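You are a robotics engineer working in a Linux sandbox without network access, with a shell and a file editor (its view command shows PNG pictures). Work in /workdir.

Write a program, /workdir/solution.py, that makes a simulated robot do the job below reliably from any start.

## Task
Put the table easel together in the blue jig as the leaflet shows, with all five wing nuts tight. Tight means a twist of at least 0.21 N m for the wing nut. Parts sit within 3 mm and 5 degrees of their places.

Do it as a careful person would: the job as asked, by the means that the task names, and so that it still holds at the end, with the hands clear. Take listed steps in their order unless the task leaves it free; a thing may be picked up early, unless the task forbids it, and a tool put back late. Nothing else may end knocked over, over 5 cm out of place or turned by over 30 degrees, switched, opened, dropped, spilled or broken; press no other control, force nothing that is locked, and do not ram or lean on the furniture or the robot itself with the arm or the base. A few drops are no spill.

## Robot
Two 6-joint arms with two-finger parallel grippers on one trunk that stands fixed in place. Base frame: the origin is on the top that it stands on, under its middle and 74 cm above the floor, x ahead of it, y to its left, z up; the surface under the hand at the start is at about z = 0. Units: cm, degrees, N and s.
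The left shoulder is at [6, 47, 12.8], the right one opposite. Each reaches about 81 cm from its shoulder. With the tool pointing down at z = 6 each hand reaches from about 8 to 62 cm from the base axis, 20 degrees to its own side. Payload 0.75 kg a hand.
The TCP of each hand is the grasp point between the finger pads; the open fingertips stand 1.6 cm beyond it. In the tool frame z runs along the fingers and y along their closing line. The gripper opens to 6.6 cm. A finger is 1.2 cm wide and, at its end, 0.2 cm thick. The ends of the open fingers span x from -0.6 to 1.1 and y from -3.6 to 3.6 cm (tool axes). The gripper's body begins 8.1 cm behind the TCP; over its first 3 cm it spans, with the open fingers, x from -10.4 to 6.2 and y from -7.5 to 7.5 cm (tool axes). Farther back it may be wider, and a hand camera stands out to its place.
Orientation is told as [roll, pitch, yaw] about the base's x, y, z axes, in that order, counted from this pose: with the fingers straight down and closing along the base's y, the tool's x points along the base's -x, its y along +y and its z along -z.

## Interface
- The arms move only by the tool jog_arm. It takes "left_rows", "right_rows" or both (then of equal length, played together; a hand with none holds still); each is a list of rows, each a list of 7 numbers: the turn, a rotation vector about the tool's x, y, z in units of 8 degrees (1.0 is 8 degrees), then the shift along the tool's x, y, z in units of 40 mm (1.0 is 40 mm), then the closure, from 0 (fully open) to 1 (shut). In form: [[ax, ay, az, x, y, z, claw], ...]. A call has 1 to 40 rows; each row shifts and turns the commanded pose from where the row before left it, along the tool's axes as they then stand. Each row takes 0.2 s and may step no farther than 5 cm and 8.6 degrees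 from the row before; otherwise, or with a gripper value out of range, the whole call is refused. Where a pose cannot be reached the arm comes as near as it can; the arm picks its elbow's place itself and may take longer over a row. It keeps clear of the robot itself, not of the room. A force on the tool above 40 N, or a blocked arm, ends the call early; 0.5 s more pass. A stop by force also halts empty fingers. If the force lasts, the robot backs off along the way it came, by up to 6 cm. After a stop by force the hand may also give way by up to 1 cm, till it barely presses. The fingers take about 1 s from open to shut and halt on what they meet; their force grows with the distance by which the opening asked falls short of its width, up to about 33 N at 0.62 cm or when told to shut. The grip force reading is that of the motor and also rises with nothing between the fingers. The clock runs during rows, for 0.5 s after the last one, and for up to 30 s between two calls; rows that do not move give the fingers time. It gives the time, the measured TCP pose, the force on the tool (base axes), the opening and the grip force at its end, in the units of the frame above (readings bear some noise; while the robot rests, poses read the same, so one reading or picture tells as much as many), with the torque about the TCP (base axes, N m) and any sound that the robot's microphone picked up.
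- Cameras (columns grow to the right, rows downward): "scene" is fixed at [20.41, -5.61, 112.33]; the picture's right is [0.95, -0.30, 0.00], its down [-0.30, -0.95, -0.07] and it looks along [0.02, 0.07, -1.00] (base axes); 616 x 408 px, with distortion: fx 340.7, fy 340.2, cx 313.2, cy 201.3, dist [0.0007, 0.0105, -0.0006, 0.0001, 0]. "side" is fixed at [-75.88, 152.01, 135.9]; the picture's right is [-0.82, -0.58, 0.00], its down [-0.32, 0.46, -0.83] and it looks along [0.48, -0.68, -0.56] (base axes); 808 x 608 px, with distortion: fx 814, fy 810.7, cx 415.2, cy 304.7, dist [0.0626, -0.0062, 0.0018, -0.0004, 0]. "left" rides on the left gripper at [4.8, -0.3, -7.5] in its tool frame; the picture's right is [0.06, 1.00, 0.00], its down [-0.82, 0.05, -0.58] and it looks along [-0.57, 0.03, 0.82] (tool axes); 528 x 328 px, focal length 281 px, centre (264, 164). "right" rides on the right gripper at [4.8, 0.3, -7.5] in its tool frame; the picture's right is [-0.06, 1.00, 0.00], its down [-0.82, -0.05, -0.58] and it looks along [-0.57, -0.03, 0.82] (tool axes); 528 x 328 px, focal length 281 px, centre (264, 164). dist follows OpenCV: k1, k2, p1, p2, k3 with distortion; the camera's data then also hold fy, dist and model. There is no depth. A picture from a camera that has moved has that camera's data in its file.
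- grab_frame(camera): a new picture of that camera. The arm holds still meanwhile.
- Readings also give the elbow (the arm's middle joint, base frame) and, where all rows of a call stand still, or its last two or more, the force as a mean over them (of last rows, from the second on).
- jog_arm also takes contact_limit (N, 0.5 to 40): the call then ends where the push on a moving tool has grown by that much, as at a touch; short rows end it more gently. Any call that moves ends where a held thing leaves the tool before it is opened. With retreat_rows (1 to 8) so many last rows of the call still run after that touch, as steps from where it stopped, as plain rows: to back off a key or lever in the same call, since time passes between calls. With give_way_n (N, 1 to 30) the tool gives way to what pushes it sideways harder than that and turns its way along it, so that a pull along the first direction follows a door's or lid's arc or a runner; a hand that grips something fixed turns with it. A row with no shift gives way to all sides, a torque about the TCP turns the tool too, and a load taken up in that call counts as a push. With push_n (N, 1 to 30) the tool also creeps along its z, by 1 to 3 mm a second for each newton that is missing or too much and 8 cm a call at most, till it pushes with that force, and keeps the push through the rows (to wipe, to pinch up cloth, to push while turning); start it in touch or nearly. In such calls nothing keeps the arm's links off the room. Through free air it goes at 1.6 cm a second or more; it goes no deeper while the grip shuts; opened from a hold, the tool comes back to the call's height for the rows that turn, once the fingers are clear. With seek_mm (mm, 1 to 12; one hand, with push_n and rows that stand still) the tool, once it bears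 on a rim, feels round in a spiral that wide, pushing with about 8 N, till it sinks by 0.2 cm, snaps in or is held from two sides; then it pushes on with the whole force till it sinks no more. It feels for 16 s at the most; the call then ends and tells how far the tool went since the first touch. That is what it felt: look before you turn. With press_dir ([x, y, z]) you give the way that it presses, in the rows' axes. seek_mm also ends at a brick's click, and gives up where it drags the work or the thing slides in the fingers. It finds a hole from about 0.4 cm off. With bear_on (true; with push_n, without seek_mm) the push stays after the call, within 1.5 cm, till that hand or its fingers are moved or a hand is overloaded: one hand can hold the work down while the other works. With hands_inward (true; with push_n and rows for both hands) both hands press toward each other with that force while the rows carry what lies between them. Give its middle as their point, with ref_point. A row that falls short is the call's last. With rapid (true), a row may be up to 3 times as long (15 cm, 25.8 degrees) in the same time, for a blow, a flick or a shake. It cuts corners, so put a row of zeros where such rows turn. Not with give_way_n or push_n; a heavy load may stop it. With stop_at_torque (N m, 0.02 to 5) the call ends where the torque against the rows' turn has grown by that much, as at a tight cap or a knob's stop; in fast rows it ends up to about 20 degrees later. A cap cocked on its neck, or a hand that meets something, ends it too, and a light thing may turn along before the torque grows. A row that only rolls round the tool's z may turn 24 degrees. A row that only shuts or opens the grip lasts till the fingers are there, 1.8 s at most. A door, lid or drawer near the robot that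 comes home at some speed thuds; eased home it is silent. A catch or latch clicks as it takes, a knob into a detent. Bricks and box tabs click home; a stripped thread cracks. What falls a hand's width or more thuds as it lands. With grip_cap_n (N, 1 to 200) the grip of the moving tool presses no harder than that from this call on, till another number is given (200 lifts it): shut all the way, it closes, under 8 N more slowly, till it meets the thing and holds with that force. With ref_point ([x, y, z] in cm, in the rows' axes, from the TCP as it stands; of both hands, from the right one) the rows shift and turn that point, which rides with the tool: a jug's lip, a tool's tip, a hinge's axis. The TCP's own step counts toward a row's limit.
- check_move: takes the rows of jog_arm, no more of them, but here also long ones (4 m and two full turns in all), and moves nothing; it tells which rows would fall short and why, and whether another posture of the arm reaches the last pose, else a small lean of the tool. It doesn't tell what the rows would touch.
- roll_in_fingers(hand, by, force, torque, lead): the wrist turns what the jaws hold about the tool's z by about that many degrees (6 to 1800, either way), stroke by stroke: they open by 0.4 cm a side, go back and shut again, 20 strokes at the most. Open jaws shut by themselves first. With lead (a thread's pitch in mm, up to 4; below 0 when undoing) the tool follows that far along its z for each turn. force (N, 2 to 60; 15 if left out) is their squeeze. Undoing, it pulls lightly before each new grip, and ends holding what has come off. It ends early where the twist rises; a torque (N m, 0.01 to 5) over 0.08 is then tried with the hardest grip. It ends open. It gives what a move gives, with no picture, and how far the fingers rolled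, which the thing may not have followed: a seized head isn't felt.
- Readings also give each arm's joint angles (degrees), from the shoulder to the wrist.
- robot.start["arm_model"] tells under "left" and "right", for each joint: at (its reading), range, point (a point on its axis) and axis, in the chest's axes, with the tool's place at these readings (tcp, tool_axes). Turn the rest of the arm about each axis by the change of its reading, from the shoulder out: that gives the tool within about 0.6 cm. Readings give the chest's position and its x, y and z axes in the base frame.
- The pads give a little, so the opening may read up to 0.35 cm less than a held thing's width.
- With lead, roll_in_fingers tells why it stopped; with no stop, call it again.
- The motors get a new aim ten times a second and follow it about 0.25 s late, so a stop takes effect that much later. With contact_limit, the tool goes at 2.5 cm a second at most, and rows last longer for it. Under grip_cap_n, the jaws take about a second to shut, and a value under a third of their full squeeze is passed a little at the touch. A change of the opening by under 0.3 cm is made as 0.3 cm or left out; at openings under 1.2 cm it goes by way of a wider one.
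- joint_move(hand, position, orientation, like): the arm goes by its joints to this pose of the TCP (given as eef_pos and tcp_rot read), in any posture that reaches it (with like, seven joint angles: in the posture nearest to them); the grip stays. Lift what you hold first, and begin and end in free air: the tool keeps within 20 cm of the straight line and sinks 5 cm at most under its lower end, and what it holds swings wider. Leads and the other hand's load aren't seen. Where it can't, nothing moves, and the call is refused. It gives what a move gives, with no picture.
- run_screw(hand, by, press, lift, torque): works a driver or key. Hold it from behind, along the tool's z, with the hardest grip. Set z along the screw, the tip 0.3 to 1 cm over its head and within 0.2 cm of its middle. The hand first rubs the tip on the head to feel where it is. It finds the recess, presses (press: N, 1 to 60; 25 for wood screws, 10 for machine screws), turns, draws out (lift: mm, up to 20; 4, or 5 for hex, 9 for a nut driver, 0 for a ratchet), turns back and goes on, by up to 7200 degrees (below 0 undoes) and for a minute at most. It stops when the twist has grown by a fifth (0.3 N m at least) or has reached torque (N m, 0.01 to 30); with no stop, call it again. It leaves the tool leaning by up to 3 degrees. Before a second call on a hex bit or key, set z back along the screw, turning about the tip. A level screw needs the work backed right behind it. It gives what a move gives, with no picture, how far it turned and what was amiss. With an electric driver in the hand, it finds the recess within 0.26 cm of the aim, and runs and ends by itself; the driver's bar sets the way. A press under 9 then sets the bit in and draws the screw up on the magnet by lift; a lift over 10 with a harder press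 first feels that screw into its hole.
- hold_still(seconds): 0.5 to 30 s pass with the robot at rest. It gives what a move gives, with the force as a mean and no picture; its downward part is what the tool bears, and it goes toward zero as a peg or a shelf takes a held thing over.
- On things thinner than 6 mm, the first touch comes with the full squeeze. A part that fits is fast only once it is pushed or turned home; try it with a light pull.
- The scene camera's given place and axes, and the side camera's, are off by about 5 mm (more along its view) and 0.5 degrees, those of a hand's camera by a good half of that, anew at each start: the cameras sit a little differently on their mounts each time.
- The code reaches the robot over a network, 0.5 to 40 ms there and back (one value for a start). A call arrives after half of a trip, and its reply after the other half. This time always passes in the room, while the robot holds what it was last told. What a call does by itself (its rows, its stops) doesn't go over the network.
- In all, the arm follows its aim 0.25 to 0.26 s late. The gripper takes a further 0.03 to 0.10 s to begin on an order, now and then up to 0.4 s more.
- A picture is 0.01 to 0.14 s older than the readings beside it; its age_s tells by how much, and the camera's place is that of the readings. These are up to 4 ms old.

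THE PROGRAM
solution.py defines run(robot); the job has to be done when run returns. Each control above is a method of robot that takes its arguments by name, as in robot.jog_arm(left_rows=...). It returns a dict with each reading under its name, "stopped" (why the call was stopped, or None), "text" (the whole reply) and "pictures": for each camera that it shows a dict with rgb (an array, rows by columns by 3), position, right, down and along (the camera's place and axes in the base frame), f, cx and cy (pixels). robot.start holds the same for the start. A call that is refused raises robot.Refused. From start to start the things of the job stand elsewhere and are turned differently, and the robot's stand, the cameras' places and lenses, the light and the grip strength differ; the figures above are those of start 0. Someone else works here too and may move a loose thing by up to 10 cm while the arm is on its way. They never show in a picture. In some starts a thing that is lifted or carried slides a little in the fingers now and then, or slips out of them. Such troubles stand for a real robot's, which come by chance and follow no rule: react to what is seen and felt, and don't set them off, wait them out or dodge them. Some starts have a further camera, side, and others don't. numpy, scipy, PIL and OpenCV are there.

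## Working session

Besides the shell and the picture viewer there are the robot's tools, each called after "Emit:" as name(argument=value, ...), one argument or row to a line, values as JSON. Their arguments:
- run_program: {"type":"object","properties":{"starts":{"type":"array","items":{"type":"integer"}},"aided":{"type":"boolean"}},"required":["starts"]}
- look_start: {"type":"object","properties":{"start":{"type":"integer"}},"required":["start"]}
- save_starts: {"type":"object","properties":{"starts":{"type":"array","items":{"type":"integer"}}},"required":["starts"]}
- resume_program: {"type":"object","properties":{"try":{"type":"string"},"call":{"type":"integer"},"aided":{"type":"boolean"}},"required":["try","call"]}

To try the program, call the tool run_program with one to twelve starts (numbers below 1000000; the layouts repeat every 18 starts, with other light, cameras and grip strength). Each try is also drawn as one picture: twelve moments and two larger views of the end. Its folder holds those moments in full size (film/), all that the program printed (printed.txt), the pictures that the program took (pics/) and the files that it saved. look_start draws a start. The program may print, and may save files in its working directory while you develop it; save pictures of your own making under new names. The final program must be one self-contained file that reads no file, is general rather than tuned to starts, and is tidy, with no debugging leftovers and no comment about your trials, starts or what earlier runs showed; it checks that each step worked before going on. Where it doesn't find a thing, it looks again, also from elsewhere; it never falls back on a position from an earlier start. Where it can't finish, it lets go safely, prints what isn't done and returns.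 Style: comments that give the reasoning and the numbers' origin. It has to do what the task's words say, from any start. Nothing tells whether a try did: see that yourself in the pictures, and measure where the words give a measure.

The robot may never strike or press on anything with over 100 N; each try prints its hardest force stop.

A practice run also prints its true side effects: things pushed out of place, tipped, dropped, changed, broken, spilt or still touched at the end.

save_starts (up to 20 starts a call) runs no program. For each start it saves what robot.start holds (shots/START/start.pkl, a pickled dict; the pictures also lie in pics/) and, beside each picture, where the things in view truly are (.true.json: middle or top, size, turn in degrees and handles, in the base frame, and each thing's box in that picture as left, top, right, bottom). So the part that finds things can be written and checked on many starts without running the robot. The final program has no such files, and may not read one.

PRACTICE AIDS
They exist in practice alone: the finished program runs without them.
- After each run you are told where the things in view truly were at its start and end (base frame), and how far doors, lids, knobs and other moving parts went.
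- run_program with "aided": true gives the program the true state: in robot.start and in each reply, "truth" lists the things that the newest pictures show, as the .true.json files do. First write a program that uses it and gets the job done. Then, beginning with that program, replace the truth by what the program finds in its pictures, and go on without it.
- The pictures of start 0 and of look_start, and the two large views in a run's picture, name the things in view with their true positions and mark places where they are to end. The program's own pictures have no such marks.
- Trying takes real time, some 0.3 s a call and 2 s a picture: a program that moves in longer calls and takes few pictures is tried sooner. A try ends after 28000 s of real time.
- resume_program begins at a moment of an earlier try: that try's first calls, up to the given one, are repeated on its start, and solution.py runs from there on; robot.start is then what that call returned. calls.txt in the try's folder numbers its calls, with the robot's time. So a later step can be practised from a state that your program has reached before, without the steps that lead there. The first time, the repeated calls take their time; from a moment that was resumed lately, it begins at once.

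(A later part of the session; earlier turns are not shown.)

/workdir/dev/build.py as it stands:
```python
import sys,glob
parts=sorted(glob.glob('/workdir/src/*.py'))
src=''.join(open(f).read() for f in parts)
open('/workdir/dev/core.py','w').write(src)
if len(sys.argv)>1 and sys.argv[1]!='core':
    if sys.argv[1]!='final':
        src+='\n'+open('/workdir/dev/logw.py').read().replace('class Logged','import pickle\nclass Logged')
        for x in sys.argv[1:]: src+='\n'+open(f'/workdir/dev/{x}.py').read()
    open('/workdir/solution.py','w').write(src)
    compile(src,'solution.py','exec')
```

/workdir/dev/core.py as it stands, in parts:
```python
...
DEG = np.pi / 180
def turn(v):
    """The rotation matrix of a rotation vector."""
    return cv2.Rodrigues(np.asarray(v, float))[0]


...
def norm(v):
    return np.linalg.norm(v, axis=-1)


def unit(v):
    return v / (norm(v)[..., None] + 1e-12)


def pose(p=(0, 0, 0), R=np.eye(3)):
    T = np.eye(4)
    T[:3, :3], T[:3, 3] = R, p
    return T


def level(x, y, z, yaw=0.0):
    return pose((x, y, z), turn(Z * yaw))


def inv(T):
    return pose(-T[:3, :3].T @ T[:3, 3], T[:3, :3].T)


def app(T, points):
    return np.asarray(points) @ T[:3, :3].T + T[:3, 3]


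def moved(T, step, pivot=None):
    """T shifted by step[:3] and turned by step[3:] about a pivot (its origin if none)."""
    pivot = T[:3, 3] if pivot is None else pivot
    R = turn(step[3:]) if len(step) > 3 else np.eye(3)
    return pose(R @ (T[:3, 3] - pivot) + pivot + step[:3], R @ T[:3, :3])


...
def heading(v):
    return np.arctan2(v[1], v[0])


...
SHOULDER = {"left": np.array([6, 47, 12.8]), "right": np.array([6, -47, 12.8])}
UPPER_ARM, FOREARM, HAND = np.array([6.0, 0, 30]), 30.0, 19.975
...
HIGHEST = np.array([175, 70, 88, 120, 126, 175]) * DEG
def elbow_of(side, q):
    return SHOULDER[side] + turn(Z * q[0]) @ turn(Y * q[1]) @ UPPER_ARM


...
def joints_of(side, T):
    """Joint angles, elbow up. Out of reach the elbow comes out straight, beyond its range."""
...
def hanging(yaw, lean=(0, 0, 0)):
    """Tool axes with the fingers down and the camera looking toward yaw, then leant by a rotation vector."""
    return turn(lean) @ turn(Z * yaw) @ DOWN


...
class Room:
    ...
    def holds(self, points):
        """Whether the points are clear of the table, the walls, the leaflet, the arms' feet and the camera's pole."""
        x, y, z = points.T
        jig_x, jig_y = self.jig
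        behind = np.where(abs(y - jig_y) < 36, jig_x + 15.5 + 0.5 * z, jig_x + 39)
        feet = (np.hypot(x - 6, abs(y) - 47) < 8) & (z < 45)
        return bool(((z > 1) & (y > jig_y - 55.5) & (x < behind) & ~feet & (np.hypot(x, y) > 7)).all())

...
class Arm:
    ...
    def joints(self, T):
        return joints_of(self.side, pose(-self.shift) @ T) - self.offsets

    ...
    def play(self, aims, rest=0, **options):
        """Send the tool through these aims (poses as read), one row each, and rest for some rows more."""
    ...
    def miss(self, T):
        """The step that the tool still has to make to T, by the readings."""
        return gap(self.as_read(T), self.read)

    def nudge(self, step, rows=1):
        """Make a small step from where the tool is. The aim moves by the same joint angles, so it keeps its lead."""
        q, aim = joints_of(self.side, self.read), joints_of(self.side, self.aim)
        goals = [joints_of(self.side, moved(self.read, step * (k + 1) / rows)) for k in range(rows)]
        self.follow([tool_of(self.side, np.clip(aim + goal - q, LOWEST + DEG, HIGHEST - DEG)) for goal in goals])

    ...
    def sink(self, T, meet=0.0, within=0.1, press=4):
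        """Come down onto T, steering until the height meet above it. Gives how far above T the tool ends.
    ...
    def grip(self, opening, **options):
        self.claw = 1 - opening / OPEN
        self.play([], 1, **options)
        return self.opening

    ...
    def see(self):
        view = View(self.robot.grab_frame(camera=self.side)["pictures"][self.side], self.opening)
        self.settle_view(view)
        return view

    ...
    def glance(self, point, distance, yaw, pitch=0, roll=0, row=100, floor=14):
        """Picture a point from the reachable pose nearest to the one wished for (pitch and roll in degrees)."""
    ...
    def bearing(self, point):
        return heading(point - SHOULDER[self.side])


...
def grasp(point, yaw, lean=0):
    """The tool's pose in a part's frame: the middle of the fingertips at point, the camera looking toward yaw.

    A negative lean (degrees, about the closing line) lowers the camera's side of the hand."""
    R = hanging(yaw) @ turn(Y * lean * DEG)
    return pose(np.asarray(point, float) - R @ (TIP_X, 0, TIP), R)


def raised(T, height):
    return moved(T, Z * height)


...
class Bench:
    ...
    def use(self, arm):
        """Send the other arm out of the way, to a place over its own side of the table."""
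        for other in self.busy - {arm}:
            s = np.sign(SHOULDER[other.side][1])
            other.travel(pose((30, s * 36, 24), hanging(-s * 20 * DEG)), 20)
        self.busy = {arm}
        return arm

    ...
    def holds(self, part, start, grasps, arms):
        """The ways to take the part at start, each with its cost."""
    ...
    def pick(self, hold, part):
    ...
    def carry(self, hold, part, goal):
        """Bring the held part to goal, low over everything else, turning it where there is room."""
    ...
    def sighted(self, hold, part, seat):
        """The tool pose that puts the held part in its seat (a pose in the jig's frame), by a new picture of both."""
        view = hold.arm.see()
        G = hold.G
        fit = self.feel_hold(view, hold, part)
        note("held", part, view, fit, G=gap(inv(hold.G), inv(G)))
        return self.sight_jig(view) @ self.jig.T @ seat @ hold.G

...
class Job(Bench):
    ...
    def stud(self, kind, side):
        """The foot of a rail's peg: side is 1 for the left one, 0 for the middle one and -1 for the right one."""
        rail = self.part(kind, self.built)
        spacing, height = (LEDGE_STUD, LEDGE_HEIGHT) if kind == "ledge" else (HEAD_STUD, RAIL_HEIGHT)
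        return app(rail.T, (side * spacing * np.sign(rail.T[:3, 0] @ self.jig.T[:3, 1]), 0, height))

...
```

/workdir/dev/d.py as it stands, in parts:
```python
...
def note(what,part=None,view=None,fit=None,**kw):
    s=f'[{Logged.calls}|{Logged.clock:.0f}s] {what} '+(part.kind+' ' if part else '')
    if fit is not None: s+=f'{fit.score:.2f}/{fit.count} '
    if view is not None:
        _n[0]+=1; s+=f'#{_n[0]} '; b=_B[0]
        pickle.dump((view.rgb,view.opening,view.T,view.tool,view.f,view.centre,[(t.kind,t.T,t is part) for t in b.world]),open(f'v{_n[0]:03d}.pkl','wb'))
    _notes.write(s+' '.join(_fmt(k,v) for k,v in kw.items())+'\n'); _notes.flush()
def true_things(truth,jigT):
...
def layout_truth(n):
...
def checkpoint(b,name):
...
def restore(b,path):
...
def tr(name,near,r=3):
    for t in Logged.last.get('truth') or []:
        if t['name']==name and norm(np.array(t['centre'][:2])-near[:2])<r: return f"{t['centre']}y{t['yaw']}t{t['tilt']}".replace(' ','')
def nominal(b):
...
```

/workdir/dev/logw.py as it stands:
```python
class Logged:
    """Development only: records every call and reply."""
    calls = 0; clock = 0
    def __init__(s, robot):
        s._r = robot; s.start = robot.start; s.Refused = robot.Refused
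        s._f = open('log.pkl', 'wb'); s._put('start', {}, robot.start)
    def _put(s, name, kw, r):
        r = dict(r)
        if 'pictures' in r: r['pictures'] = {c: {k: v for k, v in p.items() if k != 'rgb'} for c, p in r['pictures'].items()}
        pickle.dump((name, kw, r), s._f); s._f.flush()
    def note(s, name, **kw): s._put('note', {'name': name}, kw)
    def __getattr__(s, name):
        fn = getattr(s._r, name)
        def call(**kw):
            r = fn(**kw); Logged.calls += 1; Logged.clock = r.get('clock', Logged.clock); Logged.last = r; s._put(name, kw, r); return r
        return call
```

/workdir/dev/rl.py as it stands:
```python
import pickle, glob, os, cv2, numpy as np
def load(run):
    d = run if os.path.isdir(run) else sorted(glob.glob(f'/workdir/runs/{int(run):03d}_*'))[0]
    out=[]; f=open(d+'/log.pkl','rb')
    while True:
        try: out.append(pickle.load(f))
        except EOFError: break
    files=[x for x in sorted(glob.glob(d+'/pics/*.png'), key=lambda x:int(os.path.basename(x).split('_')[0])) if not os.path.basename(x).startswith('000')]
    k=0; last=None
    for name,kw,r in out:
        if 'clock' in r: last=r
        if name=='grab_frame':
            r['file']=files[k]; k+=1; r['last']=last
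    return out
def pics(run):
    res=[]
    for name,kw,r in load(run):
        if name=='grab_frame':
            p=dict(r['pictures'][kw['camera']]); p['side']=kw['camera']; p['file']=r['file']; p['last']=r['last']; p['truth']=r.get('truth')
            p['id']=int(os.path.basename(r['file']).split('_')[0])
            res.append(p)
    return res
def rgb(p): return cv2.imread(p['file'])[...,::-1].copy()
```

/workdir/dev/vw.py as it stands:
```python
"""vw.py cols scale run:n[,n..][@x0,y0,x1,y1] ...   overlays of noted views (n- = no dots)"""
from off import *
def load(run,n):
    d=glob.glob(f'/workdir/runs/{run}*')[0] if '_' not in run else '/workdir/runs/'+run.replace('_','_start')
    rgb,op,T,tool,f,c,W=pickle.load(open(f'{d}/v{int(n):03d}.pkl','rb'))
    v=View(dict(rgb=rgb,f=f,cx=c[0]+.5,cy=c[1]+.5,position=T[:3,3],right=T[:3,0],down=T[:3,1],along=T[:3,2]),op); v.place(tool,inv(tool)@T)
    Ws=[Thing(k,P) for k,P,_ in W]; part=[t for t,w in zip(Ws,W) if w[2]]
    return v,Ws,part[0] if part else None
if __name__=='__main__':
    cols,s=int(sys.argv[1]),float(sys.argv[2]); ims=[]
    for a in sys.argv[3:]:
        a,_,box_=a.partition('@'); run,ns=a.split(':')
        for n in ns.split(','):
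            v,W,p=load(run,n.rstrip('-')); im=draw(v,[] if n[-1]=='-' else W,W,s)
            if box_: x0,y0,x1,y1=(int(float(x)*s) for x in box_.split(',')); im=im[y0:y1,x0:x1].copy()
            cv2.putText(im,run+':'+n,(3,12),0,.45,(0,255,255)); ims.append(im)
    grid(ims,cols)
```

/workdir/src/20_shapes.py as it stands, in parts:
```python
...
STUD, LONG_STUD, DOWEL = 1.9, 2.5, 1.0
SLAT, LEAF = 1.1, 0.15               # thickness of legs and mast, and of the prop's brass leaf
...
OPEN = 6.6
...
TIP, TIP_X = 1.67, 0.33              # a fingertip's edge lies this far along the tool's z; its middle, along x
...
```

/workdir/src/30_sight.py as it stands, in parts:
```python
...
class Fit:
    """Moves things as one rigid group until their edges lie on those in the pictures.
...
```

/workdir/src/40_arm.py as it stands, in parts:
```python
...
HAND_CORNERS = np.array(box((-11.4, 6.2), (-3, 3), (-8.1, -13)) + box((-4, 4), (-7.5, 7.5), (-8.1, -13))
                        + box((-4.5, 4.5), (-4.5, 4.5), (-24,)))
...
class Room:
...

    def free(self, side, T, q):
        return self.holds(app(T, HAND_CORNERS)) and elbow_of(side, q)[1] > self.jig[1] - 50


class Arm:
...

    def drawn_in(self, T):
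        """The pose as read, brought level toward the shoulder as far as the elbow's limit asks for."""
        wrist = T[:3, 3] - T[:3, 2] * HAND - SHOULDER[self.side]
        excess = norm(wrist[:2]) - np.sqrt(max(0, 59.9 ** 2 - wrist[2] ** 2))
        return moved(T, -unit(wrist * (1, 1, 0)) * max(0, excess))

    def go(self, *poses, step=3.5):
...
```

```bash
cd /workdir && cat runs/017_start11/notes.txt; cat runs/016_start11/notes.txt | tail -5; tail -5 runs/014_start11/notes.txt; python - <<'E'
import json,glob
for t in json.load(open('shots/11/pics/000_scene.true.json'))['things']: print({k:v for k,v in t.items() if k!='box'})
E
```

```text
[8|361s] nut nut 0.00/134 #1 p=16.60,-29.50,0.88 tr=None
[10|364s] pick nut 0.00/63 #2 moved=0.00,0.00,0.00,0.00,0.00,0.00
[28|381s] gripped short=0.17 opening=2.40 miss=-0.19,-0.02,-0.21,-0.40,1.43,-0.34
[31|388s] held nut 0.36/14 #3 G=-0.13,0.02,-0.01,-0.00,0.05,0.07
[31|388s] jig 0.70/108 #4 moved=-0.10,0.13,0.06,-0.02,0.01,0.04
[42|397s] held nut 0.05/19 #5 G=0.21,-0.00,0.02,-0.00,-0.03,-0.01
[42|397s] jig 0.87/90 #6 moved=-0.07,0.12,0.05,-0.01,0.00,0.01
[56|410s] on nut #7 short=-0.31 miss=0.04,0.06,0.30,-0.51,-0.15,-0.14 F=1.70,2.70,10.20 tr=None q=66.04,11.58,13.21,75.09,3809.15,-8610.94
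[56|410s] CHECKPOINT on 
[58|412s] turn #8 st=None miss=0.16,-0.32,0.28 F=-1.10,-4.30,6.80 M=0.07 tr=None
[60|414s] turn #9 st=None miss=-0.02,-0.60,0.28 F=0.00,-0.60,10.10 M=0.04 tr=None
[62|417s] turn #10 st=None miss=-0.37,-0.69,0.28 F=-0.40,-1.20,6.70 M=-0.03 tr=None
[64|419s] turn #11 st=None miss=-0.74,-0.56,0.27 F=1.60,-0.20,9.60 M=0.05 tr=None
[66|422s] turn #12 st=None miss=-1.04,-0.33,0.28 F=1.90,1.60,11.30 M=0.07 tr=None
[68|424s] turn #13 st=None miss=-1.07,-0.13,0.29 F=1.80,0.90,8.90 M=0.03 tr=None
[70|426s] turn #14 st=None miss=-0.77,0.05,0.69 F=5.90,8.20,5.60 M=0.04 tr=None
[72|428s] open #15 tr=None
[72|428s] CHECKPOINT started 
[72|428s] end real=137.13
  File "solution.py", line 1174, in main
    hold=ways[0][1]; G=hold.G
         ~~~~^^^
IndexError: list index out of range
[6|359s] end real=16.06
[406|477s] jig 0.58/332 #42 moved=-0.24,-0.09,0.05,-0.01,0.01,-0.02
[406|477s] jig 0.54/326 #43 moved=-0.00,-0.00,0.00,0.00,-0.00,-0.00
[406|477s] placed prop 0.88/68 off=-0.06,0.08,-0.37,-0.23,1.02,0.10
[406|477s] CHECKPOINT slats 
[407|481s] end real=665.09
{'name': 'picture ledge', 'centre': [33.1, -23.4, 3.8], 'size': [22.0, 2.0, 5.3], 'yaw': 1.0, 'tilt': 0, 'foot_top_z': [1.1, 6.4]}
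{'name': 'head rail', 'centre': [36.3, -27.0, 3.0], 'size': [16.0, 2.2, 3.7], 'yaw': 1.0, 'tilt': 0, 'foot_top_z': [1.1, 4.8]}
{'name': 'easel leg', 'centre': [31.9, 37.0, 1.7], 'size': [2.0, 26.1, 1.1], 'yaw': -90.0, 'tilt': 0, 'foot_top_z': [1.1, 2.2]}
{'name': 'easel leg', 'centre': [31.9, 31.4, 1.7], 'size': [2.0, 26.1, 1.1], 'yaw': -90.0, 'tilt': 0, 'foot_top_z': [1.1, 2.2]}
{'name': 'easel mast', 'centre': [32.1, 25.8, 1.7], 'size': [2.2, 26.3, 1.1], 'yaw': -90.0, 'tilt': 0, 'foot_top_z': [1.1, 2.2]}
{'name': 'hinged prop', 'centre': [42.0, 20.2, 1.5], 'size': [2.0, 4.1, 0.8], 'yaw': -90.0, 'tilt': 0, 'foot_top_z': [1.1, 1.9]}
{'name': 'thick washer', 'centre': [42.3, -37.2, 2.1], 'size': [1.8, 1.8, 0.3], 'yaw': -89.0, 'tilt': 0, 'foot_top_z': [1.9, 2.2]}
{'name': 'wing nut', 'centre': [17.5, -35.7, 0.9], 'size': [3.2, 1.4, 1.8], 'yaw': 86.0, 'tilt': 0, 'foot_top_z': [0.0, 1.8]}
{'name': 'wing nut', 'centre': [26.5, -37.6, 1.6], 'size': [3.2, 1.4, 1.8], 'yaw': 159.0, 'tilt': 115, 'foot_top_z': [0.6, 2.6]}
{'name': 'wing nut', 'centre': [33.2, -37.1, 1.6], 'size': [3.2, 1.4, 1.8], 'yaw': 129.0, 'tilt': 115, 'foot_top_z': [0.6, 2.6]}
{'name': 'wing nut', 'centre': [36.3, -41.9, 1.6], 'size': [3.2, 1.4, 1.8], 'yaw': 68.0, 'tilt': 119, 'foot_top_z': [0.5, 2.7]}
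{'name': 'wing nut', 'centre': [40.2, -31.5, 1.6], 'size': [3.2, 1.4, 1.8], 'yaw': 85.0, 'tilt': 115, 'foot_top_z': [0.6, 2.6]}
{'name': 'easel jig', 'centre': [30.5, -1.6, 2.4], 'size': [27.0, 30.0, 4.7], 'yaw': -90.0, 'tilt': 0, 'foot_top_z': [0.0, 4.7]}
{'name': 'prop leg', 'centre': [29.8, 20.2, 1.6], 'moves': 'turns', 'axis': [0.0, 1.0, 0.0], 'pivot': [40.0, 20.2, 1.7], 'now': 0.0, 'shut_open': [0.0, 30.0]}
{'name': 'easel leaflet', 'centre': [60.5, -6.1, 13.3], 'size': [42.0, 19.3, 26.5], 'yaw': -91.0, 'tilt': 0, 'foot_top_z': [0.0, 26.5]}
{'name': 'rail board', 'centre': [33.2, -31.4, 1.0], 'size': [23.0, 28.0, 1.9], 'yaw': -89.0, 'tilt': 0, 'foot_top_z': [0.0, 1.9]}
```

View /workdir/start0/pics/000_scene.png

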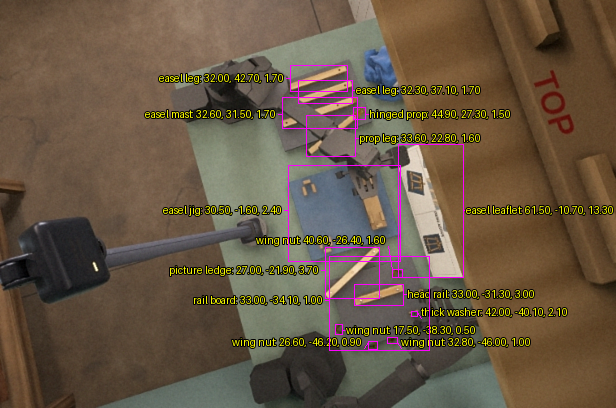

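```bash
cd /workdir && cat >> dev/d.py <<'E'
def truth_now(b,kind):
    n=int(os.getcwd().split('start')[-1].split('_')[0])%18
    j=[t for t in layout_truth(n) if t['name']=='easel jig']
    return [t for t in true_things(j+[t for t in Logged.last.get('truth') or [] if t['name']!='easel jig'],b.jig.T) if t.kind==kind]
E
cat > dev/e3.py <<'E'
def main(b,robot):
    restore(b,'/workdir/runs/014_start11/ck_legs.pkl'); nominal(b)
    a=b.use(b.right); a.grip(OPEN)
    nut=[t for t in b.loose if t.kind=='nut' and t.T[2,2]>.9][0]
    for d in (25,15):
        a.glance(nut.middle,d,a.bearing(nut.middle),5,row=70,floor=10); nut.T=[t for t in truth_now(b,'nut') if t.T[2,2]>.9][0].T
    vs=[a.glance(nut.middle,15,a.bearing(nut.middle)+s*DEG,5,row=70,floor=10) for s in (-40,50)]
    nut.T=[t for t in truth_now(b,'nut') if t.T[2,2]>.9][0].T
    f=Fit([(v,nut) for v in vs],b.world,(.5,.5,.3,3,3,10),(20,14,10,6,4,3,2,2)); note('nut',nut,vs[1],f,p=nut.middle,tr=tr('wing nut',nut.middle))
    S=b.stud('ledge',-1); top=S+Z*STUD
    ways=b.holds(nut,nut.T,[(grasp((0,0,.15),y,0)@pose((.23,0,0)),1.36,0) for y in (0,np.pi)],[a])
    hold=ways[0][1]; G=hold.G
    b.pick(hold,nut)
    if not 1.1<a.opening<1.5: return
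    q=a.joints(pose(top,hanging(0))); want=hanging(0)@turn(Z*(-150*DEG-q[5]))
    goal=pose(top,want@hold.G[:3,:3].T); goal=level(*top,heading(goal[:3,0]))
    seat=inv(b.jig.T)@goal
    b.carry(hold,nut,raised(goal,3))
    a.sink(raised(b.sighted(hold,nut,seat),1),0,.3)
    T=b.sighted(hold,nut,seat); short=a.sink(raised(T,-.4),.4,.07)-.4
    v=a.see(); note('on',nut,v,short=short,miss=a.miss(T),F=a.force,tr=tr('wing nut',S),q=a.joints(a.T)[3:]*1.0000001,at=inv(hold.G)[:3,3],S=S)
    checkpoint(b,'on')
    for k in range(7):
        st=a.play([a.aim@pose(R=turn(Z*7*DEG*(i+1))) for i in range(6)],1)
        v=a.see(); note('turn',None,v,st=st,miss=a.miss(T)[:3],F=a.force,M=a.torque[2],tr=tr('wing nut',S),q5=a.joints(a.T)[5]/DEG)
    a.grip(4); v=a.see(); note('open',None,v,tr=tr('wing nut',S))
    checkpoint(b,'started')
E
python dev/build.py d e3
```

```text
(no output)
```

Emit:
resume_program(
  try="014_start11",
  call=288,
  aided=true,
)

```text
start 11: the program ran to its end; ended at 364 s after 11 calls; force stops 0; side effects: none; picture: runs/018_start11/film.png
truly, at the start (base frame, cm): picture ledge middle [33.1, -23.4, 3.8], turned 1.0 degrees; head rail middle [36.3, -27.0, 3.0], turned 1.0 degrees; easel leg middle [31.9, 37.0, 1.7], turned -90.0 degrees; easel leg middle [31.9, 31.4, 1.7], turned -90.0 degrees; easel mast middle [32.1, 25.8, 1.7], turned -90.0 degrees; hinged prop middle [42.0, 20.2, 1.5], turned -90.0 degrees; thick washer middle [42.3, -37.2, 2.1], turned -89.0 degrees; wing nut middle [17.5, -35.7, 0.9], turned 86.0 degrees; wing nut middle [26.5, -37.6, 1.6], turned 159.0 degrees; wing nut middle [33.2, -37.1, 1.6], turned 129.0 degrees; wing nut middle [36.3, -41.9, 1.6], turned 68.0 degrees; wing nut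 middle [40.2, -31.5, 1.6], turned 85.0 degrees; easel jig middle [30.5, -1.6, 2.4], turned -90.0 degrees; prop leg middle [29.8, 20.2, 1.6], turned to 0.0 degrees (shut 0.0, open 30.0); easel leaflet middle [60.5, -6.1, 13.3], turned -91.0 degrees; rail board middle [33.2, -31.4, 1.0], turned -89.0 degrees
truly, at the end (base frame, cm): picture ledge middle [21.5, -1.6, 4.3], turned 90.0 degrees; head rail middle [39.5, -1.6, 5.7], turned -90.0 degrees; easel leg middle [28.9, 6.3, 5.6], turned -100.0 degrees; easel leg middle [28.9, -9.4, 5.6], turned -80.0 degrees; easel mast middle [32.1, 25.8, 1.7], turned -90.0 degrees; hinged prop middle [42.0, 20.2, 1.5], turned -90.0 degrees; thick washer middle [42.3, -37.2, 2.1], turned -89.0 degrees; wing nut middle [16.1, -27.1, 0.9], turned 93.0 degrees; wing nut middle [26.5, -37.6, 1.6], turned 159.0 degrees; wing nut middle [33.2, -37.1, 1.6], turned 129.0 degrees; wing nut middle [36.3, -41.9, 1.6], turned 68.0 degrees; wing nut middle [40.2, -31.5, 1.6], turned 85.0 degrees; rail board middle [33.2, -31.4, 1.0], turned -89.0 degrees; leg board middle [32.0, 28.6, 0.6], turned -90.0 degrees; prop leg middle [29.8, 20.2, 1.6], turned to 0.0 degrees (shut 0.0, open 30.0); easel jig middle [30.5, -1.6, 2.4], turned -90.0 degrees
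truly, parts that move: prop leg turns from 0 (shut) to 30 (open) degrees: 0 at the start, 0 to 0 on the way, 0 at the end
```

```bash
cd /workdir && cat runs/018_start11/notes.txt
```

```text
[10|363s] nut nut 0.33/129 #1 p=17.31,-29.56,0.81 tr=[16.5,-29.1,0.9]y93.0t0
Traceback (most recent call last):
  File "solution.py", line 737, in travel
    self.go(*corners, T, step=step)
    ~~~~~~~^^^^^^^^^^^^^^^^^^^^^^^^
  File "solution.py", line 731, in go
    self.follow(aims[1:])
    ~~~~~~~~~~~^^^^^^^^^^
  File "solution.py", line 707, in follow
    raise Trouble(f"the {self.side} arm was stopped: {stopped}")
<run_path>.Trouble: the right arm was stopped: stopped in row 4 (right hand): the arm was blocked (upper arm on something outside); the commanded pose is now the measured one
[11|364s] end real=20.36
```

```bash
cd /workdir && python - <<'E'
import sys; sys.path.insert(0,'dev')
import rl
L=rl.load('runs/018_start11')
for n,kw,r in L:
    if 'clock' in r: print(n,len(kw.get('right_rows',[])),r['clock'],r['right_eef_pos'],r['right_tcp_rot'],r['right_elbow'],r['right_joint angles'],r['right_force'],r.get('stopped'))
    if r.get('truth'): print('   ',[(t['centre'],t['yaw']) for t in r['truth'] if t['name']=='wing nut' and t['tilt']<5])
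E
python dev/vw.py 1 1.5 018_11:1
```

```text
start 0 349.1 [29.14, -36.01, 23.75] [0.5, 1.3, 20.2] [2.4, -48.68, 43.1] [24.8, -18.6, 0.0, 107.5, 0.6, 92.4, 4.6] [2.0, -0.1, -0.2] None
    [([17.5, -35.7, 0.9], 86.0)]
jog_arm 0 352.1 [29.13, -36.01, 23.76] [0.5, 1.3, 20.2] [2.4, -48.68, 43.1] [24.8, -18.6, 0.0, 107.5, 0.6, 92.4, 4.6] [0.5, 0.5, -0.1] None
    [([17.5, -35.7, 0.9], 86.0)]
jog_arm 1 352.8 [29.13, -36.01, 23.76] [0.5, 1.3, 20.2] [2.4, -48.68, 43.1] [24.8, -18.6, 0.0, 107.5, 0.6, 92.4, 4.6] [0.4, -0.1, 0.1] None
    [([17.5, -35.7, 0.9], 86.0)]
jog_arm 6 354.6 [18.79, -34.82, 14.75] [0.4, 14.2, 42.5] [1.5, -51.19, 42.81] [43.0, -22.8, 0.0, 129.6, 0.6, 87.5, 0.4] [4.6, 4.1, 2.4] None
    [([17.5, -35.7, 0.9], 86.0)]
    [([17.5, -35.7, 0.9], 86.0)]
jog_arm 4 356.0 [18.54, -35.1, 7.52] [0.4, 5.6, 42.3] [1.2, -51.5, 42.69] [43.0, -23.7, 0.0, 144.2, 0.5, 65.0, 0.4] [0.3, -0.1, 4.1] None
    [([17.5, -35.7, 0.9], 86.0)]
    [([17.5, -35.7, 0.9], 86.0)]
jog_arm 10 358.6 [18.84, -35.71, 7.6] [-0.1, 5.8, 2.8] [0.3, -51.41, 42.51] [37.5, -24.9, 0.0, 145.0, 3.6, 64.8, 33.0] [0.8, -0.3, 4.1] None
    [([17.5, -35.7, 0.9], 86.0)]
    [([17.5, -35.7, 0.9], 86.0)]
jog_arm 17 362.6 [17.72, -34.7, 5.94] [0.9, 5.4, 92.2] [2.0, -51.79, 42.69] [49.9, -23.0, 0.0, 147.3, -3.5, 60.3, -40.4] [-0.3, -0.1, 4.2] None
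    [([16.5, -29.2, 0.9], 92.0)]
    [([16.5, -29.1, 0.9], 93.0)]
jog_arm 7 363.9 [17.74, -34.49, 9.99] [1.6, 6.2, 92.6] [0.79, -53.32, 42.31] [50.3, -26.8, 0.0, 141.3, -3.1, 71.2, -41.1] [2.6, 3.7, 2.3] stopped in row 4 (right hand): the arm was blocked (upper arm on something outside); the commanded pose is now the measured one
    [([16.1, -27.1, 0.9], 93.0)]
```

```bash
cd /workdir && python - <<'E'
import re
p='src/40_arm.py'; s=open(p).read()
s=s.replace('''    def free(self, side, T, q):
        return self.holds(app(T, HAND_CORNERS)) and elbow_of(side, q)[1] > self.jig[1] - 50
''','''    def spares_elbow(self, side, q):
        """Near its own foot an arm leans back, the right one toward the side wall; the elbow is about 5 cm thick."""
        return elbow_of(side, q)[1] > self.jig[1] - 50.3

    def free(self, side, T, q):
        return self.holds(app(T, HAND_CORNERS)) and self.spares_elbow(side, q)
''')
s=s.replace('''        """The pose as read, brought level toward the shoulder as far as the elbow's limit asks for."""
        wrist = T[:3, 3] - T[:3, 2] * HAND - SHOULDER[self.side]
        excess = norm(wrist[:2]) - np.sqrt(max(0, 59.9 ** 2 - wrist[2] ** 2))
        return moved(T, -unit(wrist * (1, 1, 0)) * max(0, excess))
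''','''        """The pose as read, shifted level along the arm until the elbow is within its range and off the wall."""
        wrist = T[:3, 3] - T[:3, 2] * HAND - SHOULDER[self.side]
        out = unit(wrist * (1, 1, 0))
        T = moved(T, -out * max(0, norm(wrist[:2]) - np.sqrt(max(0, 59.9 ** 2 - wrist[2] ** 2))))
        for _ in range(80):
            q = joints_of(self.side, T)
            if q[2] < HIGHEST[2] - DEG and self.room.spares_elbow(self.side, q + self.offsets):
                break
            T = moved(T, out * 0.2)
        return T
''').replace('drawn_in','eased')
open(p,'w').write(s)
p='dev/e3.py'; s=open(p).read()
s=s.replace('''    for d in (25,15):
        a.glance(nut.middle,d,a.bearing(nut.middle),5,row=70,floor=10);''','''    for d in (25,12,12,15):
        a.glance(nut.middle,d,a.bearing(nut.middle),5,row=70,floor=10); robot.hold_still(seconds=3); a.see();''')
open(p,'w').write(s)
E
python dev/build.py d e3
```

```text
(no output)
```

Emit:
resume_program(
  try="014_start11",
  call=288,
  aided=true,
)

```text
start 11: the program ran to its end; ended at 447 s after 87 calls; force stops 0; side effects: none; picture: runs/019_start11/film.png
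truly, at the start (base frame, cm): picture ledge middle [33.1, -23.4, 3.8], turned 1.0 degrees; head rail middle [36.3, -27.0, 3.0], turned 1.0 degrees; easel leg middle [31.9, 37.0, 1.7], turned -90.0 degrees; easel leg middle [31.9, 31.4, 1.7], turned -90.0 degrees; easel mast middle [32.1, 25.8, 1.7], turned -90.0 degrees; hinged prop middle [42.0, 20.2, 1.5], turned -90.0 degrees; thick washer middle [42.3, -37.2, 2.1], turned -89.0 degrees; wing nut middle [17.5, -35.7, 0.9], turned 86.0 degrees; wing nut middle [26.5, -37.6, 1.6], turned 159.0 degrees; wing nut middle [33.2, -37.1, 1.6], turned 129.0 degrees; wing nut middle [36.3, -41.9, 1.6], turned 68.0 degrees; wing nut middle [40.2, -31.5, 1.6], turned 85.0 degrees; easel jig middle [30.5, -1.6, 2.4], turned -90.0 degrees; prop leg middle [29.8, 20.2, 1.6], turned to 0.0 degrees (shut 0.0, open 30.0); easel leaflet middle [60.5, -6.1, 13.3], turned -91.0 degrees; rail board middle [33.2, -31.4, 1.0], turned -89.0 degrees
truly, at the end (base frame, cm): picture ledge middle [21.5, -1.6, 4.3], turned 90.0 degrees; head rail middle [39.5, -1.6, 5.7], turned -90.0 degrees; easel leg middle [28.9, 6.3, 5.6], turned -100.0 degrees; easel leg middle [28.9, -9.4, 5.6], turned -80.0 degrees; easel mast middle [32.1, 25.8, 1.7], turned -90.0 degrees; hinged prop middle [42.0, 20.2, 1.5], turned -90.0 degrees; thick washer middle [42.3, -37.2, 2.1], turned -89.0 degrees; wing nut middle [21.5, -10.8, 7.5], turned -76.0 degrees; wing nut middle [26.5, -37.6, 1.6], turned 159.0 degrees; wing nut middle [33.2, -37.1, 1.6], turned 129.0 degrees; wing nut middle [36.3, -41.9, 1.6], turned 68.0 degrees; wing nut middle [40.2, -31.5, 1.6], turned 85.0 degrees; easel jig middle [30.5, -1.6, 2.4], turned -90.0 degrees; leg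 board middle [32.0, 28.6, 0.6], turned -90.0 degrees; rail board middle [33.2, -31.4, 1.0], turned -89.0 degrees; prop leg middle [29.8, 20.2, 1.6], turned to 0.0 degrees (shut 0.0, open 30.0)
truly, parts that move: prop leg turns from 0 (shut) to 30 (open) degrees: 0 at the start, 0 to 0 on the way, 0 at the end
```

```bash
cd /workdir && cat runs/019_start11/notes.txt
```

```text
[22|381s] nut nut 0.62/137 #1 p=16.82,-26.96,1.07 tr=[16.1,-27.1,0.9]y93.0t0
[24|384s] pick nut 0.70/60 #2 moved=0.01,0.03,0.01,-0.02,-0.09,0.30
[41|400s] gripped short=-0.05 opening=1.24 miss=-0.13,-0.10,0.07,-0.24,0.52,-0.18
[44|407s] held nut 0.73/48 #3 G=0.01,0.00,-0.03,-0.01,-0.28,0.17
[44|407s] jig 0.76/109 #4 moved=-0.10,0.14,0.05,-0.01,0.00,0.07
[57|419s] held nut 0.71/49 #5 G=0.01,-0.01,-0.02,0.12,-0.25,0.11
[57|419s] jig 0.86/94 #6 moved=-0.08,0.13,0.04,-0.01,0.01,0.04
[71|431s] on nut #7 short=-0.17 miss=-0.01,0.05,0.17,0.12,-0.19,0.14 F=0.00,0.20,13.10 tr=[21.6,-10.8,7.6]y-144.0t0 q=0.01,1.16,-2.61 at=0.23,-0.01,1.71 S=22.33,-10.72,5.00
[71|431s] CHECKPOINT on 
[73|433s] turn #8 st=None miss=0.06,-0.11,0.20 F=-2.00,-1.90,7.70 M=0.06 tr=[21.6,-10.8,7.6]y175.0t0 q5=-108.22
[75|435s] turn #9 st=None miss=-0.01,-0.22,0.20 F=0.00,1.70,8.50 M=0.07 tr=[21.5,-10.8,7.6]y133.0t0 q5=-66.53
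[77|437s] turn #10 st=None miss=-0.16,-0.25,0.21 F=1.30,2.90,11.10 M=0.10 tr=[21.5,-10.8,7.6]y91.0t0 q5=-24.49
[79|439s] turn #11 st=None miss=-0.29,-0.17,0.23 F=0.10,-1.30,7.40 M=0.06 tr=[21.5,-10.8,7.5]y49.0t0 q5=17.58
[81|441s] turn #12 st=None miss=-0.33,-0.07,0.25 F=0.90,-0.40,7.20 M=0.12 tr=[21.5,-10.8,7.5]y7.0t0 q5=59.58
[83|443s] turn #13 st=None miss=-0.33,0.02,0.25 F=1.10,-0.40,12.00 M=0.07 tr=[21.5,-10.8,7.5]y-35.0t0 q5=101.67
[85|445s] turn #14 st=None miss=-0.20,0.12,0.28 F=0.80,-0.30,11.80 M=0.12 tr=[21.6,-10.8,7.5]y-76.0t0 q5=143.49
[87|447s] open #15 tr=[21.5,-10.8,7.5]y-76.0t0
[87|447s] CHECKPOINT started 
[87|447s] end real=154.40
```

```bash
cd /workdir && tail -3 runs/019_start11/calls.txt && cat > dev/e4.py <<'E'
def main(b,robot):
    restore(b,'/workdir/runs/019_start11/ck_started.pkl')
    a=b.right; S=b.stud('ledge',-1)
    def roll(deg,per,**o):
        n=int(np.ceil(abs(deg)/per)); return a.play([a.aim@pose(R=turn(Z*deg*DEG*(i+1)/n)) for i in range(n)],0,**o)
    def q5(): return joints_of(a.side,a.read)[5]/DEG
    def say(w,st=None,pic=True):
        v=a.see() if pic else None
        note(w,None,v,st=st,p=a.T[:3,3]-S,F=a.force,M=a.torque[2],op=a.opening,q5=q5(),lag=joints_of(a.side,a.aim)[5]/DEG-q5(),tr=tr('wing nut',S-X*.8),snd=Logged.last.get('sound'))
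    a.grip(4.4); say('open')
    for k in range(24):
        roll(-(180 if k==0 else 215),24); a.grip(1.9); st=roll(215,24,stop_at_torque=.15); say('stroke',st,k%2==0 or st)
        if st: break
        a.grip(4.4)
    checkpoint(b,'seated')
    print(Logged.last['text'])
    a.grip(4.4); roll(-215,24); a.grip(1.9); roll(20,10); say('regrip')
    for k in range(40):
        st=roll(3,3); say('creep',st,k%4==0)
        if 'crack' in Logged.last['text']: print(Logged.last['text']); break
    say('last',None)
E
python dev/build.py d e4
```

```text
373 445.3 s grab_frame
374 447.4 s jog_arm
375 447.4 s grab_frame
```

Emit:
resume_program(
  try="019_start11",
  call=375,
  aided=true,
)

```text
start 11: the program ran to its end; ended at 492 s after 62 calls; force stops 0; side effects: easel leg1 is still touched; easel nut0 is still touched; picture: runs/020_start11/film.png
truly, at the start (base frame, cm): picture ledge middle [33.1, -23.4, 3.8], turned 1.0 degrees; head rail middle [36.3, -27.0, 3.0], turned 1.0 degrees; easel leg middle [31.9, 37.0, 1.7], turned -90.0 degrees; easel leg middle [31.9, 31.4, 1.7], turned -90.0 degrees; easel mast middle [32.1, 25.8, 1.7], turned -90.0 degrees; hinged prop middle [42.0, 20.2, 1.5], turned -90.0 degrees; thick washer middle [42.3, -37.2, 2.1], turned -89.0 degrees; wing nut middle [17.5, -35.7, 0.9], turned 86.0 degrees; wing nut middle [26.5, -37.6, 1.6], turned 159.0 degrees; wing nut middle [33.2, -37.1, 1.6], turned 129.0 degrees; wing nut middle [36.3, -41.9, 1.6], turned 68.0 degrees; wing nut middle [40.2, -31.5, 1.6], turned 85.0 degrees; easel jig middle [30.5, -1.6, 2.4], turned -90.0 degrees; prop leg middle [29.8, 20.2, 1.6], turned to 0.0 degrees (shut 0.0, open 30.0); easel leaflet middle [60.5, -6.1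, 13.3], turned -91.0 degrees; rail board middle [33.2, -31.4, 1.0], turned -89.0 degrees
truly, at the end (base frame, cm): picture ledge middle [21.6, -1.6, 4.3], turned 90.0 degrees; head rail middle [39.5, -1.6, 5.7], turned -90.0 degrees; easel leg middle [28.9, 6.3, 5.6], turned -100.0 degrees; easel leg middle [28.9, -9.5, 5.6], turned -80.0 degrees; easel mast middle [32.1, 25.8, 1.7], turned -90.0 degrees; hinged prop middle [42.0, 20.2, 1.5], turned -90.0 degrees; thick washer middle [42.3, -37.2, 2.1], turned -89.0 degrees; wing nut middle [21.6, -10.8, 7.4], turned 15.0 degrees; wing nut middle [26.5, -37.6, 1.6], turned 159.0 degrees; wing nut middle [33.2, -37.1, 1.6], turned 129.0 degrees; wing nut middle [36.3, -41.9, 1.6], turned 68.0 degrees; wing nut middle [40.2, -31.5, 1.6], turned 85.0 degrees; easel jig middle [30.5, -1.6, 2.4], turned -90.0 degrees; leg board middle [32.0, 28.6, 0.6], turned -90.0 degrees; rail board middle [33.2, -31.4, 1.0], turned -89.0 degrees; prop leg middle [29.8, 20.2, 1.6], turned to 0.0 degrees (shut 0.0, open 30.0)
truly, parts that move: prop leg turns from 0 (shut) to 30 (open) degrees: 0 at the start, 0 to 0 on the way, 0 at the end
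taken
```

```bash
cd /workdir && cat runs/020_start11/notes.txt | cut -c1-170; cat runs/020_start11/printed.txt | head -40
```

```text
[2|449s] open #1 st=None p=-0.02,-0.13,3.38 F=0.30,0.60,0.60 M=-0.04 op=4.44 q5=143.43 lag=0.38 tr=[21.5,-10.8,7.5]y-76.0t0 snd=None
[6|455s] stroke #2 st=out of reach p=-0.11,-0.05,2.94 F=0.30,1.00,1.60 M=0.03 op=2.00 q5=175.09 lag=0.00 tr=[21.5,-10.8,7.5]y110.0t0 snd=None
[6|455s] CHECKPOINT seated 
[11|460s] regrip #3 st=None p=-0.07,-0.21,2.93 F=-2.80,-4.10,0.20 M=-0.01 op=1.92 q5=-19.79 lag=-0.12 tr=[21.5,-10.8,7.5]y110.0t0 snd=None
[13|461s] creep #4 st=None p=-0.08,-0.18,2.92 F=0.10,-0.50,1.00 M=0.00 op=1.92 q5=-16.36 lag=-0.55 tr=[21.5,-10.8,7.5]y110.0t0 snd=None
[14|462s] creep st=None p=-0.11,-0.18,2.92 F=0.40,0.00,1.70 M=-0.01 op=1.92 q5=-13.47 lag=-0.44 tr=[21.5,-10.8,7.5]y110.0t0 snd=None
[15|463s] creep st=None p=-0.15,-0.25,2.92 F=-0.80,-2.60,1.40 M=0.07 op=1.92 q5=-10.71 lag=-0.21 tr=[21.5,-10.8,7.5]y110.0t0 snd=None
[16|464s] creep st=None p=-0.13,-0.21,2.91 F=0.70,1.40,2.00 M=0.04 op=1.92 q5=-7.59 lag=-0.32 tr=[21.5,-10.8,7.5]y110.0t0 snd=None
[18|464s] creep #5 st=None p=-0.14,-0.20,2.91 F=-2.40,-5.30,1.40 M=0.01 op=1.92 q5=-4.65 lag=-0.26 tr=[21.5,-10.8,7.5]y110.0t0 snd=None
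[19|465s] creep st=None p=-0.18,-0.25,2.92 F=-2.50,-5.10,-0.20 M=0.06 op=1.92 q5=-2.08 lag=0.17 tr=[21.5,-10.8,7.5]y110.0t0 snd=None
[20|466s] creep st=None p=-0.13,-0.20,2.91 F=1.60,2.20,2.20 M=0.02 op=1.92 q5=0.90 lag=0.19 tr=[21.5,-10.8,7.5]y110.0t0 snd=None
[21|467s] creep st=None p=-0.13,-0.25,2.91 F=-3.80,-7.60,0.70 M=0.09 op=1.94 q5=3.68 lag=0.41 tr=[21.5,-10.8,7.5]y110.0t0 snd=None
[23|467s] creep #6 st=None p=-0.13,-0.25,2.91 F=1.00,0.60,3.30 M=0.05 op=1.94 q5=7.07 lag=0.02 tr=[21.5,-10.8,7.5]y107.0t0 snd=None
[24|468s] creep st=None p=-0.14,-0.24,2.90 F=0.30,1.50,3.90 M=0.09 op=1.94 q5=9.71 lag=0.38 tr=[21.5,-10.8,7.5]y104.0t0 snd=None
[25|469s] creep st=None p=-0.14,-0.22,2.91 F=1.20,1.00,6.80 M=0.04 op=1.96 q5=12.85 lag=0.24 tr=[21.5,-10.8,7.5]y101.0t0 snd=None
[26|470s] creep st=None p=-0.15,-0.21,2.91 F=2.60,3.00,4.80 M=0.05 op=1.94 q5=16.17 lag=-0.08 tr=[21.5,-10.8,7.5]y97.0t0 snd=None
[28|470s] creep #7 st=None p=-0.16,-0.21,2.91 F=1.90,5.00,5.80 M=0.06 op=1.94 q5=18.90 lag=0.19 tr=[21.5,-10.8,7.5]y94.0t0 snd=None
[29|471s] creep st=None p=-0.17,-0.21,2.91 F=1.90,5.30,5.60 M=0.07 op=1.94 q5=21.83 lag=0.26 tr=[21.5,-10.7,7.5]y92.0t0 snd=None
[30|472s] creep st=None p=-0.18,-0.20,2.91 F=2.20,3.80,5.40 M=0.02 op=1.96 q5=24.95 lag=0.14 tr=[21.5,-10.7,7.5]y88.0t0 snd=None
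[31|473s] creep st=None p=-0.21,-0.21,2.94 F=-2.20,-5.50,1.30 M=0.02 op=1.96 q5=28.37 lag=-0.28 tr=[21.5,-10.8,7.5]y85.0t0 snd=None
[33|474s] creep #8 st=None p=-0.22,-0.20,2.94 F=0.80,-0.10,4.00 M=0.03 op=1.96 q5=30.90 lag=0.19 tr=[21.5,-10.8,7.5]y83.0t0 snd=None
[34|475s] creep st=None p=-0.22,-0.18,2.94 F=0.10,1.30,3.30 M=0.02 op=1.84 q5=34.52 lag=-0.44 tr=[21.5,-10.8,7.5]y75.0t0 snd=None
[35|476s] creep st=None p=-0.21,-0.17,2.94 F=-0.70,-1.30,3.20 M=0.05 op=1.88 q5=36.79 lag=0.30 tr=[21.5,-10.8,7.5]y74.0t0 snd=None
[36|476s] creep st=None p=-0.22,-0.17,2.94 F=-2.30,-4.00,3.50 M=0.05 op=1.88 q5=39.80 lag=0.29 tr=[21.5,-10.8,7.5]y72.0t0 snd=None
[38|477s] creep #9 st=None p=-0.24,-0.17,2.94 F=-1.40,-3.00,1.20 M=0.03 op=1.88 q5=43.15 lag=-0.06 tr=[21.5,-10.8,7.5]y69.0t0 snd=None
[39|478s] creep st=None p=-0.25,-0.16,2.93 F=1.10,1.50,4.00 M=0.06 op=1.88 q5=45.93 lag=0.16 tr=[21.5,-10.7,7.5]y66.0t0 snd=None
[40|479s] creep st=None p=-0.27,-0.17,2.94 F=-2.30,-4.10,0.30 M=0.01 op=1.90 q5=48.90 lag=0.19 tr=[21.5,-10.8,7.5]y64.0t0 snd=None
[41|480s] creep st=None p=-0.27,-0.16,2.94 F=0.20,2.20,3.20 M=0.06 op=1.88 q5=51.63 lag=0.45 tr=[21.5,-10.7,7.5]y61.0t0 snd=None
[43|480s] creep #10 st=None p=-0.28,-0.15,2.94 F=-2.70,-4.80,1.80 M=0.04 op=1.88 q5=55.00 lag=0.09 tr=[21.5,-10.7,7.5]y57.0t0 snd=None
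[44|481s] creep st=None p=-0.29,-0.14,2.94 F=-1.70,-4.30,2.40 M=0.05 op=1.88 q5=58.09 lag=-0.00 tr=[21.5,-10.7,7.5]y54.0t0 snd=None
[45|482s] creep st=None p=-0.31,-0.14,2.94 F=-2.40,-5.00,0.30 M=0.01 op=1.90 q5=61.27 lag=-0.18 tr=[21.5,-10.7,7.4]y52.0t0 snd=None
[46|482s] creep st=None p=-0.32,-0.12,2.94 F=0.40,2.40,2.90 M=0.11 op=1.88 q5=63.63 lag=0.46 tr=[21.5,-10.7,7.4]y49.0t0 snd=None
[48|483s] creep #11 st=None p=-0.35,-0.11,2.91 F=-2.50,-4.60,1.50 M=0.03 op=1.88 q5=67.01 lag=0.08 tr=[21.5,-10.7,7.4]y46.0t0 snd=None
[49|484s] creep st=None p=-0.36,-0.09,2.91 F=-1.20,-0.30,4.00 M=0.08 op=1.88 q5=69.86 lag=0.23 tr=[21.5,-10.7,7.4]y43.0t0 snd=None
[50|485s] creep st=None p=-0.38,-0.08,2.91 F=-4.00,-5.20,1.80 M=0.04 op=1.88 q5=72.74 lag=0.35 tr=[21.5,-10.7,7.4]y40.0t0 snd=None
[51|486s] creep st=None p=-0.39,-0.07,2.91 F=-1.50,-2.20,2.60 M=0.09 op=1.88 q5=76.17 lag=-0.08 tr=[21.5,-10.7,7.4]y37.0t0 snd=None
[53|486s] creep #12 st=None p=-0.41,-0.04,2.92 F=-3.00,-3.00,-0.10 M=0.05 op=1.88 q5=79.06 lag=0.03 tr=[21.5,-10.8,7.4]y35.0t0 snd=None
[54|487s] creep st=None p=-0.43,-0.03,2.93 F=-3.30,-6.90,1.10 M=0.02 op=1.88 q5=82.11 lag=-0.02 tr=[21.5,-10.8,7.4]y32.0t0 snd=None
[55|488s] creep st=None p=-0.44,-0.01,2.92 F=-3.20,-5.90,0.60 M=0.04 op=1.88 q5=84.97 lag=0.12 tr=[21.5,-10.8,7.4]y30.0t0 snd=None
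[56|489s] creep st=None p=-0.44,0.00,2.93 F=-4.70,-6.70,0.80 M=0.02 op=1.88 q5=87.90 lag=0.19 tr=[21.5,-10.8,7.4]y27.0t0 snd=None
[58|489s] creep #13 st=None p=-0.45,0.01,2.93 F=-2.90,-3.00,2.20 M=0.05 op=1.88 q5=91.23 lag=-0.14 tr=[21.6,-10.8,7.4]y24.0t0 snd=None
[59|490s] creep st=None p=-0.45,0.01,2.92 F=-3.60,-4.00,-0.60 M=0.05 op=1.88 q5=93.76 lag=0.33 tr=[21.6,-10.8,7.4]y21.0t0 snd=None
[60|491s] creep st=None p=-0.46,-0.02,2.94 F=-1.40,0.50,0.60 M=0.05 op=1.88 q5=97.06 lag=0.02 tr=[21.6,-10.8,7.4]y18.0t0 snd=None
[61|492s] creep st=None p=-0.46,-0.02,2.94 F=-3.80,-4.10,-0.20 M=0.03 op=1.88 q5=99.89 lag=0.20 tr=[21.6,-10.8,7.4]y15.0t0 snd=None
[62|492s] last #14 st=None p=-0.46,-0.02,2.94 F=-3.80,-4.10,-0.20 M=0.03 op=1.88 q5=99.89 lag=0.20 tr=[21.6,-10.8,7.4]y15.0t0 snd=None
[62|492s] end real=88.87
taken
```

```bash
cd /workdir && cat > dev/e4.py <<'E'
def main(b,robot):
    restore(b,'/workdir/runs/019_start11/ck_started.pkl')
    a=b.right; S=b.stud('ledge',-1); P=S+(-.08,.13,.04+SLAT+.65+TIP)
    def roll(deg,per,**o):
        n=int(np.ceil(abs(deg)/per)); return a.play([a.aim@pose(R=turn(Z*deg*DEG*(i+1)/n)) for i in range(n)],0,**o)
    def q5(): return joints_of(a.side,a.read)[5]/DEG
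    def aq5(): return joints_of(a.side,a.aim)[5]/DEG
    def say(w,st=None,pic=True):
        v=a.see() if pic else None
        note(w,None,v,st=st,p=a.T[:3,3]-P,F=a.force,M=a.torque[2],op=a.opening,q5=q5(),lag=aq5()-q5(),tr=tr('wing nut',S-X*.8) if pic else '')
    a.aim=moved(a.aim,Z*.45); a.grip(4.4); say('open')
    for k in range(24):
        a.nudge(np.r_[.6*(P-a.T[:3,3]),0,0,0])
        roll(-80-aq5(),24); a.grip(1.5); st=roll(140-aq5(),24,stop_at_torque=.15); say('stroke',st,k%3==0 or st)
        if st: break
        a.grip(4.4)
    checkpoint(b,'seated')
    print(Logged.last['text'])
    a.grip(4.4); roll(-220,24); a.grip(1.5); roll(25,10); say('regrip')
    for k in range(24):
        st=roll(4,4); say('creep',st,k%3==0)
        if 'crack' in Logged.last['text']: print(Logged.last['text']); break
    say('last',None)
E
sed -i 's/a.aim=moved(a.aim,Z\*.45); a.grip/a.nudge(Z*.45); a.grip/' dev/e4.py; python dev/build.py d e4
```

```text
(no output)
```

Emit:
resume_program(
  try="019_start11",
  call=375,
  aided=true,
)

```text
start 11: the program ran to its end; ended at 570 s after 100 calls; force stops 0; side effects: easel nut0 is still touched; picture: runs/021_start11/film.png
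truly, at the start (base frame, cm): picture ledge middle [33.1, -23.4, 3.8], turned 1.0 degrees; head rail middle [36.3, -27.0, 3.0], turned 1.0 degrees; easel leg middle [31.9, 37.0, 1.7], turned -90.0 degrees; easel leg middle [31.9, 31.4, 1.7], turned -90.0 degrees; easel mast middle [32.1, 25.8, 1.7], turned -90.0 degrees; hinged prop middle [42.0, 20.2, 1.5], turned -90.0 degrees; thick washer middle [42.3, -37.2, 2.1], turned -89.0 degrees; wing nut middle [17.5, -35.7, 0.9], turned 86.0 degrees; wing nut middle [26.5, -37.6, 1.6], turned 159.0 degrees; wing nut middle [33.2, -37.1, 1.6], turned 129.0 degrees; wing nut middle [36.3, -41.9, 1.6], turned 68.0 degrees; wing nut middle [40.2, -31.5, 1.6], turned 85.0 degrees; easel jig middle [30.5, -1.6, 2.4], turned -90.0 degrees; prop leg middle [29.8, 20.2, 1.6], turned to 0.0 degrees (shut 0.0, open 30.0); easel leaflet middle [60.5, -6.1, 13.3], turned -91.0 degrees; rail board middle [33.2, -31.4, 1.0], turned -89.0 degrees
truly, at the end (base frame, cm): picture ledge middle [21.5, -1.5, 4.3], turned 89.0 degrees; head rail middle [39.5, -1.5, 5.7], turned -90.0 degrees; easel leg middle [28.9, 6.4, 5.6], turned -100.0 degrees; easel leg middle [28.8, -9.3, 5.7], turned -80.0 degrees; easel mast middle [32.1, 25.8, 1.7], turned -90.0 degrees; hinged prop middle [42.0, 20.2, 1.5], turned -90.0 degrees; thick washer middle [42.3, -37.2, 2.1], turned -89.0 degrees; wing nut middle [21.4, -10.7, 7.0], turned 124.0 degrees; wing nut middle [26.5, -37.6, 1.6], turned 159.0 degrees; wing nut middle [33.2, -37.1, 1.6], turned 129.0 degrees; wing nut middle [36.3, -41.9, 1.6], turned 68.0 degrees; wing nut middle [40.2, -31.5, 1.6], turned 85.0 degrees; easel jig middle [30.5, -1.5, 2.4], turned -90.0 degrees; leg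 board middle [32.0, 28.6, 0.6], turned -90.0 degrees; rail board middle [33.2, -31.4, 1.0], turned -89.0 degrees; prop leg middle [29.8, 20.2, 1.6], turned to 0.0 degrees (shut 0.0, open 30.0)
truly, parts that move: prop leg turns from 0 (shut) to 30 (open) degrees: 0 at the start, 0 to 0 on the way, 0 at the end
taken
```

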